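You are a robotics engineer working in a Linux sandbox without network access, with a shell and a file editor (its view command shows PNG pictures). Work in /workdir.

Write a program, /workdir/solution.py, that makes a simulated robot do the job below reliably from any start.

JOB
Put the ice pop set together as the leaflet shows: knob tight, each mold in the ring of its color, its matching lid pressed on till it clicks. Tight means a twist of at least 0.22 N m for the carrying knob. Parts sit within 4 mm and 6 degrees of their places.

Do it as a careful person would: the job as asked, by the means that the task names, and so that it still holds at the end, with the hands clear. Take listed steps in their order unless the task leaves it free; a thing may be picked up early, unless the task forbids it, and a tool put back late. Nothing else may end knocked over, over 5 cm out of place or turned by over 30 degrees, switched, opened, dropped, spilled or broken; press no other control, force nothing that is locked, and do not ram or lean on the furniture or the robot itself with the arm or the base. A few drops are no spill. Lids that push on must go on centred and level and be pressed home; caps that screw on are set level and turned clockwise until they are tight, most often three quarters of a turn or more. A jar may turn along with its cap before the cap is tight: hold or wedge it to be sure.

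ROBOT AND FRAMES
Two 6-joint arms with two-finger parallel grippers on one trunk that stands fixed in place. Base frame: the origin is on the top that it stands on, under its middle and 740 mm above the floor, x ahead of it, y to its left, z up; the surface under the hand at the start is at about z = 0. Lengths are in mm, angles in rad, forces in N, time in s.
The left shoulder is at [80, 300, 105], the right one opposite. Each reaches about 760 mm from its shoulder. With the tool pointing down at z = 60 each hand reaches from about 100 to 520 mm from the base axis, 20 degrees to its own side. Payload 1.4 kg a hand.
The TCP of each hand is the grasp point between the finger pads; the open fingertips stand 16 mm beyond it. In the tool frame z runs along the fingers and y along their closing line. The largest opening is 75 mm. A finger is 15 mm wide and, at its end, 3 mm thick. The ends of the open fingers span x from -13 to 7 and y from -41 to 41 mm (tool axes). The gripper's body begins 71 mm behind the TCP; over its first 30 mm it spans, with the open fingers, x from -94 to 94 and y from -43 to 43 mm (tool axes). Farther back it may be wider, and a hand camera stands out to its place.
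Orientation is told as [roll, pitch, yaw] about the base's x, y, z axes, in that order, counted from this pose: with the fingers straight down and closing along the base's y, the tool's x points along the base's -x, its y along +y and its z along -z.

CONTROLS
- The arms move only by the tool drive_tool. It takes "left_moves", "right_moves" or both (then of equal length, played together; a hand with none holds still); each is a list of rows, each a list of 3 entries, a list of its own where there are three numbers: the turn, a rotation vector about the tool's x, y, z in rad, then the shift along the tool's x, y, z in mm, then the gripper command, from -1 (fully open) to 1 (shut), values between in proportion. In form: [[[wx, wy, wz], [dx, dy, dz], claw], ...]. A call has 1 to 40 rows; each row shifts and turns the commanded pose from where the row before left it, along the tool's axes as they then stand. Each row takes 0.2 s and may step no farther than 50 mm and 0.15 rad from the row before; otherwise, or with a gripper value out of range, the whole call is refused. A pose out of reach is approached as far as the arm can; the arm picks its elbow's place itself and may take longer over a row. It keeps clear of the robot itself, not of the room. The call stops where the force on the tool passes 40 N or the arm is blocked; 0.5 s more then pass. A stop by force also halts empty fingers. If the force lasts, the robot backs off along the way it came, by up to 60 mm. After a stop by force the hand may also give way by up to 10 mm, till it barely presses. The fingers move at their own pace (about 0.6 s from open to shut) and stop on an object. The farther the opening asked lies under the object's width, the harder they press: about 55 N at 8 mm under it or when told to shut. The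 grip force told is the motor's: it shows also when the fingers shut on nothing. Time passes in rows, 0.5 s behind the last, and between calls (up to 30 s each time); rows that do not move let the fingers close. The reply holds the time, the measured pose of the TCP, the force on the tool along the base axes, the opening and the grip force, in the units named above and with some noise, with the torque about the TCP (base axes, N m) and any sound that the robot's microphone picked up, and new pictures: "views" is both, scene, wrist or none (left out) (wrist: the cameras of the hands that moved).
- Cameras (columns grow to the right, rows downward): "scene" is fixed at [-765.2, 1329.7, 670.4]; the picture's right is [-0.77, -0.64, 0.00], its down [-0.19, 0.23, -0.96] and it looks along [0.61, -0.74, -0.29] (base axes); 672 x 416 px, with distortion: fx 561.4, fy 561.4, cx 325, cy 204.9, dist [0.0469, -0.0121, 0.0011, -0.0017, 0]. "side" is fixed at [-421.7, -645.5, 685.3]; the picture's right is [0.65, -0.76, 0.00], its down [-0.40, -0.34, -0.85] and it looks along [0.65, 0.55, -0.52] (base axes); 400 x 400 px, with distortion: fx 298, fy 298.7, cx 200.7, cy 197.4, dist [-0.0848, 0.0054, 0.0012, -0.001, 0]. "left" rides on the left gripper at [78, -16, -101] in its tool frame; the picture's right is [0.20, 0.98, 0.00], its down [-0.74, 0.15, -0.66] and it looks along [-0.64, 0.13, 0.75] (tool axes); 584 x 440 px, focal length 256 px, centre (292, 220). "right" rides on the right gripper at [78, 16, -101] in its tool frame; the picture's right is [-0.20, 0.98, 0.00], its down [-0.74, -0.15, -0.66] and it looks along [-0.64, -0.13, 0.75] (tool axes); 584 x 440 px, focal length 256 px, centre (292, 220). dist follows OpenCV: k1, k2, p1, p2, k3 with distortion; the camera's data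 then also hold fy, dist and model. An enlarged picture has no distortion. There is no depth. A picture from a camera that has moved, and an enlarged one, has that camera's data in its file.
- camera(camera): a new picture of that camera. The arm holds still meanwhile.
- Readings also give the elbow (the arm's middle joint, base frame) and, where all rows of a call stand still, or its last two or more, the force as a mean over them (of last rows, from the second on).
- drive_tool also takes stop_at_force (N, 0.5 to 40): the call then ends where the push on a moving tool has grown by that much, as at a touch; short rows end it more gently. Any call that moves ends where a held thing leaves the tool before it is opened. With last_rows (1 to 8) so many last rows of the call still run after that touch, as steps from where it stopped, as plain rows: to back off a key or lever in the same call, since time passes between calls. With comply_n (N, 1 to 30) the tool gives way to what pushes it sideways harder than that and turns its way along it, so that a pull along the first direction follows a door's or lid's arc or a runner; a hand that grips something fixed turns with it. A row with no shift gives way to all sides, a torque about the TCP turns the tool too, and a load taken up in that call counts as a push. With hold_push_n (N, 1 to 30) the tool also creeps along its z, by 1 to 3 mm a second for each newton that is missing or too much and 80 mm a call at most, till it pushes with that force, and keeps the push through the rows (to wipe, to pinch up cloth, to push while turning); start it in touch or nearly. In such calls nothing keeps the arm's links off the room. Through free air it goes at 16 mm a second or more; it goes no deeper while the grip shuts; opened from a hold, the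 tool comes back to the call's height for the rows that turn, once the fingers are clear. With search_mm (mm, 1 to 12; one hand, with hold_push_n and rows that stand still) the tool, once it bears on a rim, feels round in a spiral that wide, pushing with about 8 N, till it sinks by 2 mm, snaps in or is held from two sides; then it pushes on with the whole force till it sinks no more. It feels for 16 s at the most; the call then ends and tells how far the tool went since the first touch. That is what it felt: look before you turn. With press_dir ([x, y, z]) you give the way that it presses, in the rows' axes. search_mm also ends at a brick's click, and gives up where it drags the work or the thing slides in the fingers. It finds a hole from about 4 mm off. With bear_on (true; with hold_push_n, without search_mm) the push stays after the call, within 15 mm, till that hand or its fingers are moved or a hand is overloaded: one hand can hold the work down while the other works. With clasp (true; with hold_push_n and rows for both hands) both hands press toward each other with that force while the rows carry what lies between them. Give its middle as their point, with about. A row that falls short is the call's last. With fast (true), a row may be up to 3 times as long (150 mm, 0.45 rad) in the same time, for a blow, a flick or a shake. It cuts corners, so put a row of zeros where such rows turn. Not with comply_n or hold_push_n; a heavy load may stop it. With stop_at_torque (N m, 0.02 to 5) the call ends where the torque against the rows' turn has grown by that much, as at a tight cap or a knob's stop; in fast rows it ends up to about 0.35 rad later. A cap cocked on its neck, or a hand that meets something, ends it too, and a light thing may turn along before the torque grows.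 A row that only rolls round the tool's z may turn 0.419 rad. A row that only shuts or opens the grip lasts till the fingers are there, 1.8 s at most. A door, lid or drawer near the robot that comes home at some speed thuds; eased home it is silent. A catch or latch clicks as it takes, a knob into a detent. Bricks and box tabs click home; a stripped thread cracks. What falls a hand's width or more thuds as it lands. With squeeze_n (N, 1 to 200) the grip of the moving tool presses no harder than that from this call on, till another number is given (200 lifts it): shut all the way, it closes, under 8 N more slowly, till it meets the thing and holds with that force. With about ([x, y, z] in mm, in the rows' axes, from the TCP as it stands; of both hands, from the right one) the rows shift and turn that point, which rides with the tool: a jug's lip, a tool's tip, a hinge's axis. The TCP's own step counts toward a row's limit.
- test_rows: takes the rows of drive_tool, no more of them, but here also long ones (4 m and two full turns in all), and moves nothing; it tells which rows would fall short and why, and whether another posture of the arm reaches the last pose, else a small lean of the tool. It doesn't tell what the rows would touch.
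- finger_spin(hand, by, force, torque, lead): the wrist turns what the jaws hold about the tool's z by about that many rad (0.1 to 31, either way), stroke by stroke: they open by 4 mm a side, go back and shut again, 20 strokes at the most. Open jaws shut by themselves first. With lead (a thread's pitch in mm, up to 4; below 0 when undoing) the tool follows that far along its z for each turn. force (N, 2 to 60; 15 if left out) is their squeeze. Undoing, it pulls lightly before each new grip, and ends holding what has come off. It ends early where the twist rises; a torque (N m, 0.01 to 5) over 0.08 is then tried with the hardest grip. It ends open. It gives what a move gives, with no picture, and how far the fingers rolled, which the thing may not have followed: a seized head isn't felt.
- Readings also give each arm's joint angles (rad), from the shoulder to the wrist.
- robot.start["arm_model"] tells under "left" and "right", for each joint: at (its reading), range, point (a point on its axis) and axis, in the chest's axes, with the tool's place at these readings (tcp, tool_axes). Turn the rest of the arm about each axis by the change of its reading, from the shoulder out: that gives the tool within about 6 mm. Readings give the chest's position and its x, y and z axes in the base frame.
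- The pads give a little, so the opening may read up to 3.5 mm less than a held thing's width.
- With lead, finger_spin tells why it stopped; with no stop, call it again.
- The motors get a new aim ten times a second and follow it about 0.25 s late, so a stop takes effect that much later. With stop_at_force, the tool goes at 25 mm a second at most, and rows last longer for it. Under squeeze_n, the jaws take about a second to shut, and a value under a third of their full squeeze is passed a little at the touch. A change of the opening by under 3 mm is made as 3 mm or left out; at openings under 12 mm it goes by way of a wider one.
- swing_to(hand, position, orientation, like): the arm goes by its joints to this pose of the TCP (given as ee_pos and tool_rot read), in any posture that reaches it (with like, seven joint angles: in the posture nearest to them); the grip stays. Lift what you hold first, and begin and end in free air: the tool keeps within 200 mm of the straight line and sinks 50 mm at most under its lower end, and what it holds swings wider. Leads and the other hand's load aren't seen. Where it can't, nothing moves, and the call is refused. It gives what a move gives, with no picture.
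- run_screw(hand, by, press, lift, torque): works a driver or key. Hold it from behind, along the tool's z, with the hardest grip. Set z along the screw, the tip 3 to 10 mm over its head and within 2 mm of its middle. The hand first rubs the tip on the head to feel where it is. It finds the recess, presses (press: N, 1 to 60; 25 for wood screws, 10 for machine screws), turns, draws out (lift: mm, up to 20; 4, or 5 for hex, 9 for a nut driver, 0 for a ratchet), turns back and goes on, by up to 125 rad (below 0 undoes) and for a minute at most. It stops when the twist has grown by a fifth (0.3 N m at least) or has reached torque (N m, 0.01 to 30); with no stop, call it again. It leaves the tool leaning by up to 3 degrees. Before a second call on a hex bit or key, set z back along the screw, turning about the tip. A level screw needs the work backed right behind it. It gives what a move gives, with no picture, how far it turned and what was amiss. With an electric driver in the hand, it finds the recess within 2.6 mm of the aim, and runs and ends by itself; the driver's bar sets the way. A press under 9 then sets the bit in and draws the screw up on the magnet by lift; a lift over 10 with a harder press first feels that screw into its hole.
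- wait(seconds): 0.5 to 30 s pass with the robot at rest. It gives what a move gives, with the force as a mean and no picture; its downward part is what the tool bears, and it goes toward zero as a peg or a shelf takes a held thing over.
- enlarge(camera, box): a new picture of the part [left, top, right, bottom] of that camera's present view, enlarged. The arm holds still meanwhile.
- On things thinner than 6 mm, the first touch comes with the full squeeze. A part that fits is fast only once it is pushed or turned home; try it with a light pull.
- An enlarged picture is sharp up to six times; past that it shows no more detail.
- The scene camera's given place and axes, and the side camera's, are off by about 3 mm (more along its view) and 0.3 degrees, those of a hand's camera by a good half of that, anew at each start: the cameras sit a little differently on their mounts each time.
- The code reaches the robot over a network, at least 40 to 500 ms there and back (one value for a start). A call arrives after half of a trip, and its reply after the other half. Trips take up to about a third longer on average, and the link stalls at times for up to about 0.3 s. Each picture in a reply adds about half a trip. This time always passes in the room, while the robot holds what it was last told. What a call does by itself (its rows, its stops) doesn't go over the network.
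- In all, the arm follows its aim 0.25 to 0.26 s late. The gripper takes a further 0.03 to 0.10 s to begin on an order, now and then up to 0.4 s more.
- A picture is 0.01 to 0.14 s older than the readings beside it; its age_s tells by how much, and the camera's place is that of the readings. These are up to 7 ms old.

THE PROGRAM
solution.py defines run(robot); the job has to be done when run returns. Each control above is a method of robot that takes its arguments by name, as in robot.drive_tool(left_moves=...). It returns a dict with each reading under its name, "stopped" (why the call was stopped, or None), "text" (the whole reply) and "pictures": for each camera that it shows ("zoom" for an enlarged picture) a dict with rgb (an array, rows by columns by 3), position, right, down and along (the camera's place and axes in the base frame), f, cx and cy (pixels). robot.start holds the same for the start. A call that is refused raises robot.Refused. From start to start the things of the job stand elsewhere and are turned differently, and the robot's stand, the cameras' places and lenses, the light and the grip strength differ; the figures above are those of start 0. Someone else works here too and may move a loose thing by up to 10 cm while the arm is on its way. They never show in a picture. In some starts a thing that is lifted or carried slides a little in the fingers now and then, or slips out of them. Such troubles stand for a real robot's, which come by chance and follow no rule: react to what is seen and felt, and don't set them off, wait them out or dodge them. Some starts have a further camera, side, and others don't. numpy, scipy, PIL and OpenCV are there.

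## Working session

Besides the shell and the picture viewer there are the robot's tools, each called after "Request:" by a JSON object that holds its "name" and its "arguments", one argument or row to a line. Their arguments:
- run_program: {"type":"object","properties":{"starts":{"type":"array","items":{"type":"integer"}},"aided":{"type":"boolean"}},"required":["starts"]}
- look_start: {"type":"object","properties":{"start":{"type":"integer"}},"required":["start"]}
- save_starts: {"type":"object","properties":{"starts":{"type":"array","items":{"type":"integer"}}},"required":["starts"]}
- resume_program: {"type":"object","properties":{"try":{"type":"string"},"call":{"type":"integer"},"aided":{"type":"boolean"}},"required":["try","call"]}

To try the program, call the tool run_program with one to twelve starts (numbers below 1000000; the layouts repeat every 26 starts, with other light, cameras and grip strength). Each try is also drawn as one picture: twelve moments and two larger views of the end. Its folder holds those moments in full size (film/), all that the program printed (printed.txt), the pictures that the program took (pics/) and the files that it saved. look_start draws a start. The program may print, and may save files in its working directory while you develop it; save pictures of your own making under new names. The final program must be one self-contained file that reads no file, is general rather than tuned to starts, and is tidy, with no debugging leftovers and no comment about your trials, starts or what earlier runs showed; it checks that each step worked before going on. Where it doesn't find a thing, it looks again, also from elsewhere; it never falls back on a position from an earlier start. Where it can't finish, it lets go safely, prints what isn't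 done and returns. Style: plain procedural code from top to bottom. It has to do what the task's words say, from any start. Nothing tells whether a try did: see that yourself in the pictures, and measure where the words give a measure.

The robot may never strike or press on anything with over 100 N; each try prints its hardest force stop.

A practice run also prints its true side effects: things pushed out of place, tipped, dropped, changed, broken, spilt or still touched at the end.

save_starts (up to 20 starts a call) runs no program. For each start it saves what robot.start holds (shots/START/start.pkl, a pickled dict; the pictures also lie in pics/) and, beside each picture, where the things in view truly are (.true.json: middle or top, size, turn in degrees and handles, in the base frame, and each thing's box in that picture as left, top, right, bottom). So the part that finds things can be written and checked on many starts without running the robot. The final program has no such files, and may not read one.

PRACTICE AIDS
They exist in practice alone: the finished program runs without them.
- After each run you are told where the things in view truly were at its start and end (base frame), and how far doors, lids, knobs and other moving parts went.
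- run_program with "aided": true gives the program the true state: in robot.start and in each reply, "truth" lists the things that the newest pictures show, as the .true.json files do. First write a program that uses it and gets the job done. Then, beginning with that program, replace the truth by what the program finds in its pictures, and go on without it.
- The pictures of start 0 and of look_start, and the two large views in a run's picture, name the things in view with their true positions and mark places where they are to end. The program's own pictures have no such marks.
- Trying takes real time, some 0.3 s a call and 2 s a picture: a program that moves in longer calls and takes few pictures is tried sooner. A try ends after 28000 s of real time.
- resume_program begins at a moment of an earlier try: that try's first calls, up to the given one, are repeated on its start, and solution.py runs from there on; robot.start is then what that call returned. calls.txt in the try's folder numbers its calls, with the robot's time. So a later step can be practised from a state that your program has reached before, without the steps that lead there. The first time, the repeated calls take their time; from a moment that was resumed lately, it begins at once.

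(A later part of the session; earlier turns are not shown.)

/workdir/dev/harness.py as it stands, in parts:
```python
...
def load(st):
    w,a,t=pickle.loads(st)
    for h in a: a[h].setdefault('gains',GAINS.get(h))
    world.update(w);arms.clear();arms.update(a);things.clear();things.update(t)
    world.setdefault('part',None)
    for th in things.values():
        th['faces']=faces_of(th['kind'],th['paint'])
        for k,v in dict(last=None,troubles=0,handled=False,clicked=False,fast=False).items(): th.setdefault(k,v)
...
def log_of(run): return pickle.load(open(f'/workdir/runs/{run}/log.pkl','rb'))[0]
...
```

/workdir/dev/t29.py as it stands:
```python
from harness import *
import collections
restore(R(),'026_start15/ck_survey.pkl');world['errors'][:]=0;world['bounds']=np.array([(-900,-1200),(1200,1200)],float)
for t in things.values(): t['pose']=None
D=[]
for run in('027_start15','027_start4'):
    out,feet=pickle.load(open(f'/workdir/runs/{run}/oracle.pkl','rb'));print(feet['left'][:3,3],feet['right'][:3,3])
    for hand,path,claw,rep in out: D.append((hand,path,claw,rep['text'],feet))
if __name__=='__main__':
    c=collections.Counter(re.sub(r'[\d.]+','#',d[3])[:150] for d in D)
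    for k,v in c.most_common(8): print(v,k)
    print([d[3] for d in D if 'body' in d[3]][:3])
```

```bash
cd /workdir && cat dev/full.py; ls runs | tail -50; ls runs/026_start8; cat dev/t32.py
```

```text
import sys; sys.path.insert(0,'/workdir/dev')
from harness import *
def run(robot):
  try:
    watch();lib.run(Spy(robot))
  finally: dump()
004_start0
005_start0
006_start12
007_start12
008_start12
008_start13
009_start12
010_start12
011_start7
011_start8
012_start12
013_start0
013_start1
013_start10
013_start11
013_start2
013_start22
013_start23
013_start3
013_start4
013_start5
013_start6
013_start9
014_start12
015_start12
016_start12
017_start12
018_start12
019_start12
020_start12
021_start12
022_start4
023_start4
024_start4
025_start12
025_start4
026_start14
026_start15
026_start16
026_start17
026_start18
026_start19
026_start20
026_start21
026_start24
026_start25
026_start7
026_start8
027_start15
027_start4
calls.txt
ck_carrier.pkl
ck_knob.pkl
ck_orange_mold.pkl
ck_red_mold.pkl
ck_survey.pkl
film
film.png
log.pkl
log.txt
pics
printed.txt
solution.py
views.pkl
from t29 import *
from scipy.optimize import least_squares
B,Fq=pickle.load(open('/tmp/orc.pkl','rb'))
def prep(S):
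    P=[];Fs=[]
    for h,q,op in S:
        F=arms[h]['foot']@chain(q);b=gripper_balls(h,75);l,s=link_balls(F);x=np.vstack([np.c_[apply(F[6],b[:,:3]),b[:,3]],np.c_[l,s]]);f=F[:4,:3,3].copy()
        if h=='right': x[:,1]*=-1;f[:,1]*=-1
        P.append(x);Fs.append(f)
    return np.array(P),np.array(Fs)
PB,FB=prep(B);PF,FF=prep(Fq[::3]);nb=PB.shape[1]-7
def seg(P,a,b):
    d=b-a;o=P[...,:3]-a;s=np.clip((o*d).sum(-1)/(d*d).sum(-1),0,1);return np.linalg.norm(o-s[...,None]*d,axis=-1)-P[...,3]
def parts(p,P,F):
    hx,hy,top,rs,ru,rf,rp,rb,cam,palm=p;P=P.copy();P[:,nb-6,3]+=cam;P[:,nb-21:nb-9,3]+=palm
    e=np.abs(np.stack([P[...,0]-60,np.abs(P[...,1])-300,P[...,2]],-1))-(hx,hy,top)
    box=(np.linalg.norm(np.maximum(e,0),axis=-1)+np.minimum(e.max(-1),0)-P[...,3]).min(1)
    sh=(np.linalg.norm(P[:,:nb,:3]-F[:,1,None],axis=-1)-P[:,:nb,3]).min(1)-rs
    up=seg(P[:,:nb],F[:,1,None],F[:,2,None]).min(1)-ru
    fo=seg(P[:,:nb],F[:,2,None],F[:,2,None]+.6*(F[:,3,None]-F[:,2,None])).min(1)-rf
    pole=seg(P,np.array([0,0,70.]),np.array([-190,0,570.])).min(1)-rp
    pb=seg(P,np.array([0,0,0.]),np.array([0,0,45.])).min(1)-rb
    return np.array([box,sh,up,fo,pole,pb])
p0=np.array([45,100,67,48,48,48,32,50,0,0.])
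keep=parts(p0,PF,FF).min(0)<25;PF,FF=PF[keep],FF[keep]
def res(p): return np.r_[parts(p,PB,FB).min(0),.4*np.minimum(parts(p,PF,FF).min(0),0),.1*(p-p0)]
r=least_squares(res,p0,loss='soft_l1',f_scale=4);print(r.x);d=parts(r.x,PB,FB);k=d.argmin(0)
for i,n in enumerate('box shoulder upper fore pole polebase'.split()):
    if (k==i).any(): print(n,(k==i).sum(),np.percentile(d[i,k==i],[0,10,50,90,97,100]))
print('free',np.percentile(parts(r.x,PF,FF).min(0),[0,1,5,10]))
p=r.x.copy();p[5]=48;d=parts(p,PB,FB);m=d.min(0);np.set_printoptions(precision=2)
for i in np.argsort(-m)[:130:4]:
    h,q,op=B[i];s=np.array([1,1,1,1,1,1]) if h=='left' else np.array([-1,1,1,1,-1,-1]);print(h[0],q*s,op,d[:,i].round().astype(int))
```

View /workdir/start0/pics/000_side.png

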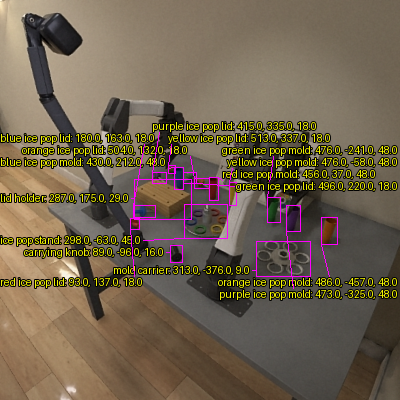

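```bash
cd /workdir; for s in 8 14 15 16 17 19 20 21 24; do echo "--- $s"; cat runs/026_start$s/printed.txt | sort | uniq -c | sort -rn | cut -c1-170 | head -8; done
```

```text
--- 8
      8 no hand can take the yellow mold to its place
      1 not done: yellow mold, green mold, blue mold, purple mold, red lid, orange lid, yellow lid, green lid, blue lid, purple lid
--- 14
      8 no hand can take the yellow lid to its place
      4 the carrier lies so in the fingers that it can't be put there; drawing back
      1 the orange lid doesn't go onto its place
      1 the carrier lies so in the fingers that it can't be put there
      1 not done: yellow lid, green lid, blue lid, purple lid
--- 15
      6 the fingers missed the knob
      1 the right arm was stopped: stopped in row 6 (right hand): the force on the tool passed its limit at 51 N (the readings are from after the stop) (hand on the robot
      1 the knob is nowhere to be seen
      1 not done: knob, red mold, orange mold, yellow mold, green mold, blue mold, purple mold, red lid, orange lid, yellow lid, green lid, blue lid, purple lid
--- 16
      8 no hand can take the knob to its place
      1 not done: knob, red mold, orange mold, yellow mold, green mold, blue mold, purple mold, red lid, orange lid, yellow lid, green lid, blue lid, purple lid
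--- 17
      4 the carrier lies so in the fingers that it can't be put there; drawing back
      1 the carrier lies so in the fingers that it can't be put there
      1 no hand can take the knob to its place
--- 19
      6 the fingers missed the knob
      4 the carrier lies so in the fingers that it can't be put there; drawing back
      1 the right arm was stopped: stopped in row 6 (right hand): the force on the tool passed its limit at 51 N (the readings are from after the stop); the commanded pos
      1 the right arm was stopped: stopped in row 5 (right hand): the force on the tool passed its limit at 46 N (the readings are from after the stop) (hand on the robot
      1 the carrier lies so in the fingers that it can't be put there
      1 the carrier isn't seen in the fingers
      1 not done: knob, red mold, orange mold, yellow mold, green mold, blue mold, purple mold, red lid, orange lid, yellow lid, green lid, blue lid, purple lid
--- 20
      8 the carrier lies so in the fingers that it can't be put there; drawing back
      7 the fingers missed the red lid
      3 the carrier isn't seen in the fingers
      2 the carrier lies so in the fingers that it can't be put there
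      1 the right arm was stopped: stopped in row 4 (right hand): the held thing left the tool; the commanded pose is now the measured one
      1 the left arm was stopped: stopped in row 4 (left hand): the held thing left the tool; the commanded pose is now the measured one
      1 not done: red lid, green lid, blue lid, purple lid
--- 21
      8 no hand can take the yellow lid to its place
      1 not done: yellow lid, green lid, blue lid, purple lid
--- 24
      7 no hand can take the yellow lid to its place
      1 the right arm was stopped: stopped in row 6 (right hand): the held thing left the tool; the commanded pose is now the measured one
      1 the right arm was stopped: stopped in row 14 (right hand): the held thing left the tool; the commanded pose is now the measured one
      1 not done: yellow lid, green lid, blue lid, purple lid
```

```bash
cd /workdir && cat dev/dv.py; cat showtruth.py | head -40; cd dev && OMP_NUM_THREADS=1 timeout 500 python t27.py
```

```text
import sys,pickle,time,re;sys.path.insert(0,'/workdir/dev')
import lib
from lib import *
np.set_printoptions(precision=2,suppress=True,linewidth=200)
class Fake:
    def __init__(s,start): s.start=start
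def true_name(n): return {'stand':'ice pop stand','holder':'lid holder','leaflet':'ice pop leaflet','carrier':'mold carrier','knob':'carrying knob'}.get(n) or n.replace(' ',' ice pop ')
MID={'stand':44.5,'holder':29,'leaflet':161,'carrier':9,'knob':30,'mold':47.5,'lid':48}
def centre(n,pose=None): return apply(things[n]['pose'] if pose is None else pose,[[0,0,MID[things[n]['kind']]]])[0]
def overlay(view,names=None,poses={},sc=1.5,rot=True):
    im=cv2.resize(np.clip(255*(view['image'][...,::-1]/255)**.7,0,255).astype(np.uint8),None,fx=sc,fy=sc,interpolation=cv2.INTER_CUBIC)
    cs,_=cv2.findContours(cv2.resize((~view['free']).astype(np.uint8),im.shape[1::-1]),cv2.RETR_LIST,cv2.CHAIN_APPROX_SIMPLE);cv2.drawContours(im,cs,-1,(0,0,255),1)
    for n in (known() if names is None else names):
        T=poses.get(n,things[n]['pose']);X=outline(view,n,T,overlapping(view,n,T))[0]
        for p in project(view,X)[0]: cv2.circle(im,tuple(np.round(((p+.5)*sc-.5)*16).astype(int)),12,(255,255,0),-1,cv2.LINE_AA,4)
    return im[::-1,::-1].copy() if rot else im
def sheet(ims,cols,f='/workdir/v/m.png'):
    ims=list(ims)+[ims[0]*0]*(-len(ims)%cols)
    cv2.imwrite(f,np.vstack([np.hstack(ims[i:i+cols]) for i in range(0,len(ims),cols)]))
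def compare(s):
    sys.path.insert(0,'/workdir');import os;d=os.getcwd();os.chdir('/workdir')
    from showtruth import truth
    T=truth(s);os.chdir(d)
    for n in things:
        t=T.get(true_name(n))
        if things[n]['pose'] is None: print('  MISSING',n,t and t['centre']);continue
        P=things[n]['pose'];print(f'  {n:12s}',centre(n),'err',t and centre(n)-t['centre'],'tilt %.1f'%np.degrees(np.arccos(P[2,2])),t and t['tilt'],'sd',np.sqrt(np.diag(world['spread'])[things[n]['slot']])[:2])
import json,glob,sys
def truth(s):
    T={}
    for f in glob.glob(f'shots/{s}/pics/*.true.json'):
        for t in json.load(open(f))['things']:
            T[t['name']]=t
    return T
if __name__=='__main__':
  for s in range(26):
    T=truth(s)
    print('--',s,len(T))
    for n,t in sorted(T.items()):
        print('  ',n,t['centre'],t['size'],t['yaw'],t['tilt'],{k:v for k,v in t.items() if k not in('name','centre','size','yaw','tilt','box','foot_top_z')})
026_start8 yellow mold [ 30.18 130.61  16.76] axis [-0.54 -0.84  0.05] leaflet [549.1  -73.2    2.85] [   0.   -675.    765.91  540.  ]
  left orient 150 ik0 54 ik66 40
    lean 105 down 18 q [-1.82 -0.35  2.5   0.68 -0.1  -0.32] sl 0.56 0.54 {'self': 0.4}
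    lean 98 down 18 q [-2.07 -0.25  2.44  0.72  0.25 -0.11] sl 0.51 0.51 {'self': 2.3, 'table': -1.7}
    lean 105 down 23 q [-1.61 -0.2   2.41  0.77 -0.39 -0.49] sl 0.59 0.47 {'self': 3.9, 'table': -4.0}
  right orient 150 ik0 63 ik66 55
    lean 60 down 27 q [ 1.76  0.35  1.81  0.63 -0.26 -0.8 ] sl 0.41 0.35 {'self': 2.3}
    lean 68 down 20 q [ 1.72  0.42  1.68  0.77 -0.16 -0.79] sl 0.37 0.31 {'self': 1.1}
    lean 90 down 15 q [ 1.69  0.92  0.89  1.53 -0.1  -0.79] sl 0.00 -0.33 {'self': 0.9, 'table': 1.8}
026_start14 yellow lid [ 178.88 -282.11   17.65] axis [-0.38 -0.87  0.32] leaflet [ 557.36 -168.78    2.17] [   0.   -775.    767.14  440.  ]
  left orient 134 ik0 3 ik66 1
    lean 105 down 37 q [-1.43  0.98  0.81  0.65 -0.11 -0.43] sl 0.11 -0.06 {'self': -46.9}
    lean 105 down 45 q [-1.51  0.86  1.12  0.34  0.16 -0.45] sl 0.20 0.13 {'self': -49.4}
    lean 98 down 40 q [-1.53  1.01  0.8   0.64  0.23 -0.41] sl 0.10 -0.06 {'self': -56.6}
  right orient 134 ik0 94 ik66 53
    lean 75 down 29 q [ 0.01 -0.06  2.4   1.25  0.14  1.06] sl 0.29 -0.01 {}
    lean 68 down 28 q [-0.11 -0.13  2.43  1.25  0.2   1.15] sl 0.29 -0.01 {}
    lean 60 down 29 q [-0.23 -0.17  2.45  1.25  0.27  1.25] sl 0.28 -0.01 {}
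026_start21 yellow lid [159.41 300.75  17.97] axis [-0.09  0.94  0.32] leaflet [548.08 279.54   0.96] [   0. -470.  750.  740.]
  left orient 134 ik0 95 ik66 40
    lean 23 down 49 q [ 1.16  0.28  2.42  1.21 -0.32  0.39] sl 0.32 0.02 {}
    lean 30 down 43 q [ 1.07  0.18  2.43  1.23 -0.21  0.71] sl 0.31 -0.00 {}
    lean 30 down 41 q [ 1.13  0.13  2.46  1.19 -0.29  0.46] sl 0.35 0.03 {}
  right orient 134 ik0 0 ik66 0
026_start16 knob [ 601.22 -363.44   15.43] axis [ 0.22 -0.97 -0.08] leaflet [563.03 -88.87   2.34] [   0. -675.  760.  535.]
  left orient 140 ik0 0 ik66 0
  right orient 140 ik0 29 ik66 22
    lean 98 down 15 q [-0.08  0.82  1.13  0.9   0.02  1.85] sl 0.20 0.12 {'table': -6.2, 'leaflet': -2.7}
    lean 90 down 16 q [-0.27  1.12  0.57  1.23  0.19 -1.1 ] sl 0.04 -0.06 {'table': -6.5}
    lean 98 down 15 q [-0.23  0.99  0.81  1.06  0.06 -1.14] sl 0.11 -0.06 {'table': -6.8}
026_start17 knob [ 472.96 -473.59   15.15] axis [ 0.98  0.16 -0.08] leaflet [ 544.96 -116.01    4.78] [   0.   -720.    758.67  490.  ]
  left orient 140 ik0 0 ik66 0
  right orient 140 ik0 20 ik66 15
    lean 105 down 10 q [-0.37  0.8   1.11  1.09  0.08  0.53] sl 0.20 0.11 {'table': 8.2, 'orange mold': -4.9}
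    lean 120 down 25 q [-0.43  0.57  1.52  0.69  0.23  0.54] sl 0.32 0.26 {'table': 3.9, 'orange mold': -5.0}
    lean 98 down 3 q [-0.35  0.96  0.82  1.33  0.01  0.51] sl 0.11 -0.21 {'table': 11.1, 'orange mold': -5.4}
013_start11 blue lid [198.91 329.71  25.81] axis [-0.42 -0.79 -0.44] leaflet [549.1  136.26  -0.62] [   0. -475.  745.  740.]
  left orient 72 ik0 50 ik66 45
    lean 105 down 18 q [-0.59 -0.34  2.58  1.08  0.16 -1.36] sl 0.46 0.15 {'self': 10.3, 'table': -7.1, 'holder': -6.9}
    lean 98 down 23 q [-0.73 -0.27  2.6   1.06  0.24 -1.21] sl 0.46 0.15 {'self': 10.2, 'table': -7.8, 'holder': -4.0, 'yellow lid': 1.3}
    lean 90 down 26 q [-1.03 -0.48  2.74  1.02  0.39 -0.98] sl 0.32 0.18 {'self': -8.0, 'table': 4.8}
  right orient 72 ik0 24 ik66 22
    lean 75 down 43 q [ 1.31  0.94  1.03  0.45  0.1  -0.22] sl 0.17 0.10 {'self': 5.6, 'table': -15.4, 'holder': -6.7, 'yellow lid': 0.6}
    lean 68 down 51 q [ 1.32  0.84  1.29  0.16  0.06 -0.24] sl 0.25 0.21 {'self': 6.0, 'table': -15.5, 'holder': -3.9, 'yellow lid': -3.9}
    lean 75 down 41 q [ 1.39  1.01  0.86  0.61 -0.2  -0.22] sl 0.12 0.01 {'self': -17.0, 'table': -2.7}
[[ 76.24 298.03  99.71]
 [ 96.24 298.4  100.06]
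 [-43.95 293.97 323.73]
 [139.06 296.04 497.3 ]
 [176.43 297.26 433.44]
 [176.43 297.26 433.44]
 [222.48 297.15 267.7 ]]
```

```bash
cd /workdir && grep -h "#" runs/026_*/log.txt | sed -E 's/^ *[0-9]+ +[0-9]+ +# //; s/[0-9]+(\.[0-9]+)?/N/g' | cut -c1-230 | sort | uniq -c | sort -rn | head -30; grep -c "out of reach" runs/026_*/log.txt; grep -h cpu runs/026_*/log.txt
```

```text
     26 drive_tool  ['heard: snap']
      7 drive_tool stopped in row N (right hand): the torque grew by the amount asked; the commanded pose is now the measured on []
      3 drive_tool stopped in row N (right hand): the held thing left the tool; the commanded pose is now the measured one []
      3 drive_tool stopped in row N (right hand): the force on the tool passed its limit at N N (the readings are from after the []
      1 drive_tool stopped in row N (right hand): the held thing left the tool; the commanded pose is now the measured one ['heard: thud']
      1 drive_tool stopped in row N (left hand): the torque grew by the amount asked; the commanded pose is now the measured one []
      1 drive_tool stopped in row N (left hand): the held thing left the tool; the commanded pose is now the measured one []
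runs/026_start14/log.txt:0
runs/026_start15/log.txt:0
runs/026_start16/log.txt:0
runs/026_start17/log.txt:0
runs/026_start18/log.txt:0
runs/026_start19/log.txt:0
runs/026_start20/log.txt:0
runs/026_start21/log.txt:0
runs/026_start24/log.txt:0
runs/026_start25/log.txt:0
runs/026_start7/log.txt:0
runs/026_start8/log.txt:0
 496   1032 cpu 75 s, rss 1563 MB, real 2508 s
 221    427 cpu 42 s, rss 1620 MB, real 758 s
  58    129 cpu 31 s, rss 1504 MB, real 287 s
 670   1165 cpu 66 s, rss 807 MB, real 2815 s
 206    449 cpu 44 s, rss 1444 MB, real 823 s
 739   1386 cpu 82 s, rss 1206 MB, real 3112 s
 455    810 cpu 68 s, rss 1123 MB, real 2013 s
 485   1041 cpu 74 s, rss 915 MB, real 2435 s
 704   1287 cpu 82 s, rss 1600 MB, real 3173 s
 675   1118 cpu 76 s, rss 1661 MB, real 2709 s
 286    583 cpu 32 s, rss 1399 MB, real 1451 s
```

```bash
cd /workdir && grep -h -B3 -A7 "left the tool;" runs/026_*/log.txt | grep -v "^ *[0-9]* *[0-9]* *#" | cut -c1-150 | head -70; cd dev; python -c "
import pickle;B,F=pickle.load(open('/tmp/orc.pkl','rb'));print(len(B),len(F))"
```

```text
  74    130    study carrier right [ 269. -486.    9.] tilt 0 v2
  74    130 carrier [ 269. -486.    9.] tilt 0 v2 right lean 23 
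  82    141    held 37.1 [-0.12 -0.01  1.13 -0.   -0.01 -0.01]
  83    144 !! the right arm was stopped: stopped in row 4 (right hand): the held thing left the tool; the commanded pose is now the measured one
  84    145    lose carrier [ 290. -488.  139.] tilt 14 v3
  86    148    study carrier right [ 274. -489.    9.] tilt 0 v1
  88    151    study carrier right [ 274. -488.    9.] tilt 0 v2
  88    151 carrier [ 274. -488.    9.] tilt 0 v2 right lean 45 
  98    166 !! the carrier isn't seen in the fingers
 101    171      glance: no carrier [ 409. -645.   71.] tilt 0 v3
 107    180    lose carrier [ 412. -646.   11.] tilt 1 v1
--
 484    855 == checkpoint purple_mold
 484    855 red lid [381. 340.  18.] tilt 72 v5 left lean 53 
 496    877    held 14.6 [-0.44 -0.31 -0.57  0.01  0.01  0.02]
 497    879 !! the left arm was stopped: stopped in row 4 (left hand): the held thing left the tool; the commanded pose is now the measured one
 498    880    lose red lid [386. 315. 136.] tilt 79 v6
 498    880 orange lid [126. -59.  18.] tilt 72 v4 right lean 38 
 507    898    held 14.2 [-1.96 -0.23 -0.54  0.01  0.01  0.01]
 510    909      glance True True [ 3.01 68.99  0.01] 
 513    913      glance True True [ 0.9  12.14  0.01] 
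 517    918      glance True True [2.18 1.14 0.42] 
 519    921      glance True True [ 3.23 14.53  0.01] 
--
 403    849    held 14.3 [-2.02 -0.49 -2.   -0.   -0.01  0.  ]
 412    872 orange lid [ 285. -409.   18.] tilt 71 v2 right lean 30 
 420    886    held 14.3 [ 0.9  -0.29  0.07 -0.02  0.01  0.01]
 421    891 !! the right arm was stopped: stopped in row 14 (right hand): the held thing left the tool; the commanded pose is now the measured one
 422    892    lose orange lid [ 308. -363.  162.] tilt 47 v3
 422    892 yellow lid [407. -12.  18.] tilt 71 v29 right lean 68 via [ 207. -389.   18.] tilt 71
 429    911    held 14.6 [-0.75 -0.19  2.15 -0.   -0.   -0.02]
 430    914 !! the right arm was stopped: stopped in row 6 (right hand): the held thing left the tool; the commanded pose is now the measured one
 431    915    lose yellow lid [457. -73. 146.] tilt 82 v30
 433    918    study orange lid right None
 435    924    study orange lid right None
 437    931    study orange lid right None
 439    935    study orange lid right [ 280. -569.   18.] tilt 71 v1
 441    942    study orange lid right [ 280. -568.   18.] tilt 71 v2
 441    942 orange lid [ 280. -568.   18.] tilt 71 v2 right lean 53 
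--
  58    104      glance True True [0.31 0.01 0.  ] 
  58    104 == checkpoint carrier
  58    104 knob [ 114. -586.   16.] tilt 94 v3 right lean 45 
  67    120 !! the right arm was stopped: stopped in row 6 (right hand): the held thing left the tool; the commanded pose is now the measured one
  68    121    lose knob [ 113. -588.   82.] tilt 94 v4
  70    126    study knob right [  81. -596.   16.] tilt 94 v1
  72    130    study knob right [  81. -596.   16.] tilt 94 v2
  72    130 knob [  81. -596.   16.] tilt 94 v2 right lean 45 
  80    144    held 27.1 [-1.08 -0.02 -1.53 -0.01  0.01 -0.  ]
  82    152      glance True True [ 2.01 42.88  0.  ] -0.03
  85    155      glance True True [ 1.19 20.6   0.01] 0.03
475 23167
```

```bash
cd /workdir/dev && cat > t34.py <<'E'
from harness import *
import glob,collections
for run in sorted(glob.glob('/workdir/runs/026_*')):
    if not os.path.exists(run+'/log.pkl'): continue
    L=log_of(run.split('/')[-1]);k=0
    for n,f,a,r,c in L:
        t=r.get('text','')
        ex=[l for l in t.split('\n') if 'reach' in l or 'short' in l]
        if ex:
            k+=1
            if k<4: print(run[-7:],n,f,ex[0][:260])
    print(run[-7:],k,len(L))
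print(L[40][3].keys())
E
python t34.py; grep -h -B2 -A3 "carrier isn't seen" ../runs/026_start{19,20}/log.txt | cut -c1-140|head -30
```

```text
start14 0 496
start15 78 drive_tool right hand out of reach, approached as far as the arm can: row 3 (row 3: the arm would meet the robot's body; short by 11.0 mm and 0.0 rad)
start15 81 drive_tool right hand out of reach, approached as far as the arm can: row 2 (row 2: the arm would meet the robot's body; short by 12.0 mm and 0.07 rad)
start15 84 drive_tool right hand out of reach, approached as far as the arm can: row 1 (row 1: the arm would meet the robot's body; short by 38.0 mm and 0.052 rad)
start15 66 221
start16 0 58
start18 0 670
start19 110 drive_tool right hand out of reach, approached as far as the arm can: row 3 (row 3: the arm would meet the robot's body; short by 7.0 mm and 0.017 rad)
start19 113 drive_tool right hand out of reach, approached as far as the arm can: row 2 (row 2: the arm would meet the robot's body; short by 3.0 mm and 0.017 rad)
start19 116 drive_tool right hand out of reach, approached as far as the arm can: row 1 (row 1: joint 4 at its end (1 is at the shoulder); short by 42.0 mm and 0.087 rad)
start19 40 206
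start20 636 drive_tool right hand out of reach, approached as far as the arm can: row 3 (row 3: the arm would meet the robot's body; short by 8.0 mm and 0.0 rad)
start20 642 drive_tool right hand out of reach, approached as far as the arm can: row 22 (row 22: joint 4 at its end (1 is at the shoulder); short by 5.0 mm and 0.052 rad)
start20 645 drive_tool right hand out of reach, approached as far as the arm can: row 5 (row 5: joint 4 at its end (1 is at the shoulder); short by 8.0 mm and 0.122 rad)
start20 39 739
start21 0 455
start24 0 485
start25 0 704
_start7 356 drive_tool right hand out of reach, approached as far as the arm can: row 5 (row 5: the arm would meet the robot's body; short by 7.0 mm and 0.0 rad)
_start7 361 drive_tool right hand out of reach, approached as far as the arm can: row 5 (row 5: joint 4 at its end (1 is at the shoulder); short by 5.0 mm and 0.0 rad)
_start7 2 675
_start8 0 286
dict_keys(['stopped', 'text', 'clock', 'left_ee_pos', 'left_tool_rot', 'left_wrist_force', 'left_wrist_torque', 'left_opening', 'left_finger_force', 'left_joint angles', 'left_elbow', 'right_ee_pos', 'right_tool_rot', 'right_wrist_force', 'right_wrist_torque', 'right_opening', 'right_finger_force', 'right_joint angles', 'right_elbow', "right joints allow a turn about the tool's z of", 'chest position', 'chest axes'])
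  64    145    study carrier right [ 104. -593.    9.] tilt 0 v2
  64    145 carrier [ 104. -593.    9.] tilt 0 v2 right lean 23 
  72    158 !! the carrier isn't seen in the fingers
  75    165      glance: no carrier [ 327. -587.   74.] tilt 0 v3
  81    175    lose carrier [ 330. -586.   10.] tilt 0 v1
  81    175      glance: no carrier [ 333. -590.    9.] tilt 0 v1
--
  36     76 == checkpoint survey
  36     76 carrier [ 250. -430.    9.] tilt 0 v4 right lean 15 
  44     87 !! the carrier isn't seen in the fingers
  47     90      glance: no carrier [ 271. -483.   77.] tilt 0 v5
  53     99    lose carrier [ 269. -486.    9.] tilt 0 v1
  53     99      glance: no carrier [ 272. -488.    9.] tilt 0 v1
--
  88    151    study carrier right [ 274. -488.    9.] tilt 0 v2
  88    151 carrier [ 274. -488.    9.] tilt 0 v2 right lean 45 
  98    166 !! the carrier isn't seen in the fingers
 101    171      glance: no carrier [ 409. -645.   71.] tilt 0 v3
 107    180    lose carrier [ 412. -646.   11.] tilt 1 v1
 107    180      glance: no carrier [ 416. -651.    9.] tilt 0 v1
--
 128    214    study carrier right [ 412. -649.    9.] tilt 0 v2
 128    214 carrier [ 412. -649.    9.] tilt 0 v2 right lean 45 
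 136    227 !! the carrier isn't seen in the fingers
 139    230      glance: no carrier [ 408. -643.   69.] tilt 1 v3
 145    238    lose carrier [ 411. -646.    9.] tilt 0 v1
 145    238      glance: no carrier [ 415. -650.    9.] tilt 0 v1
```

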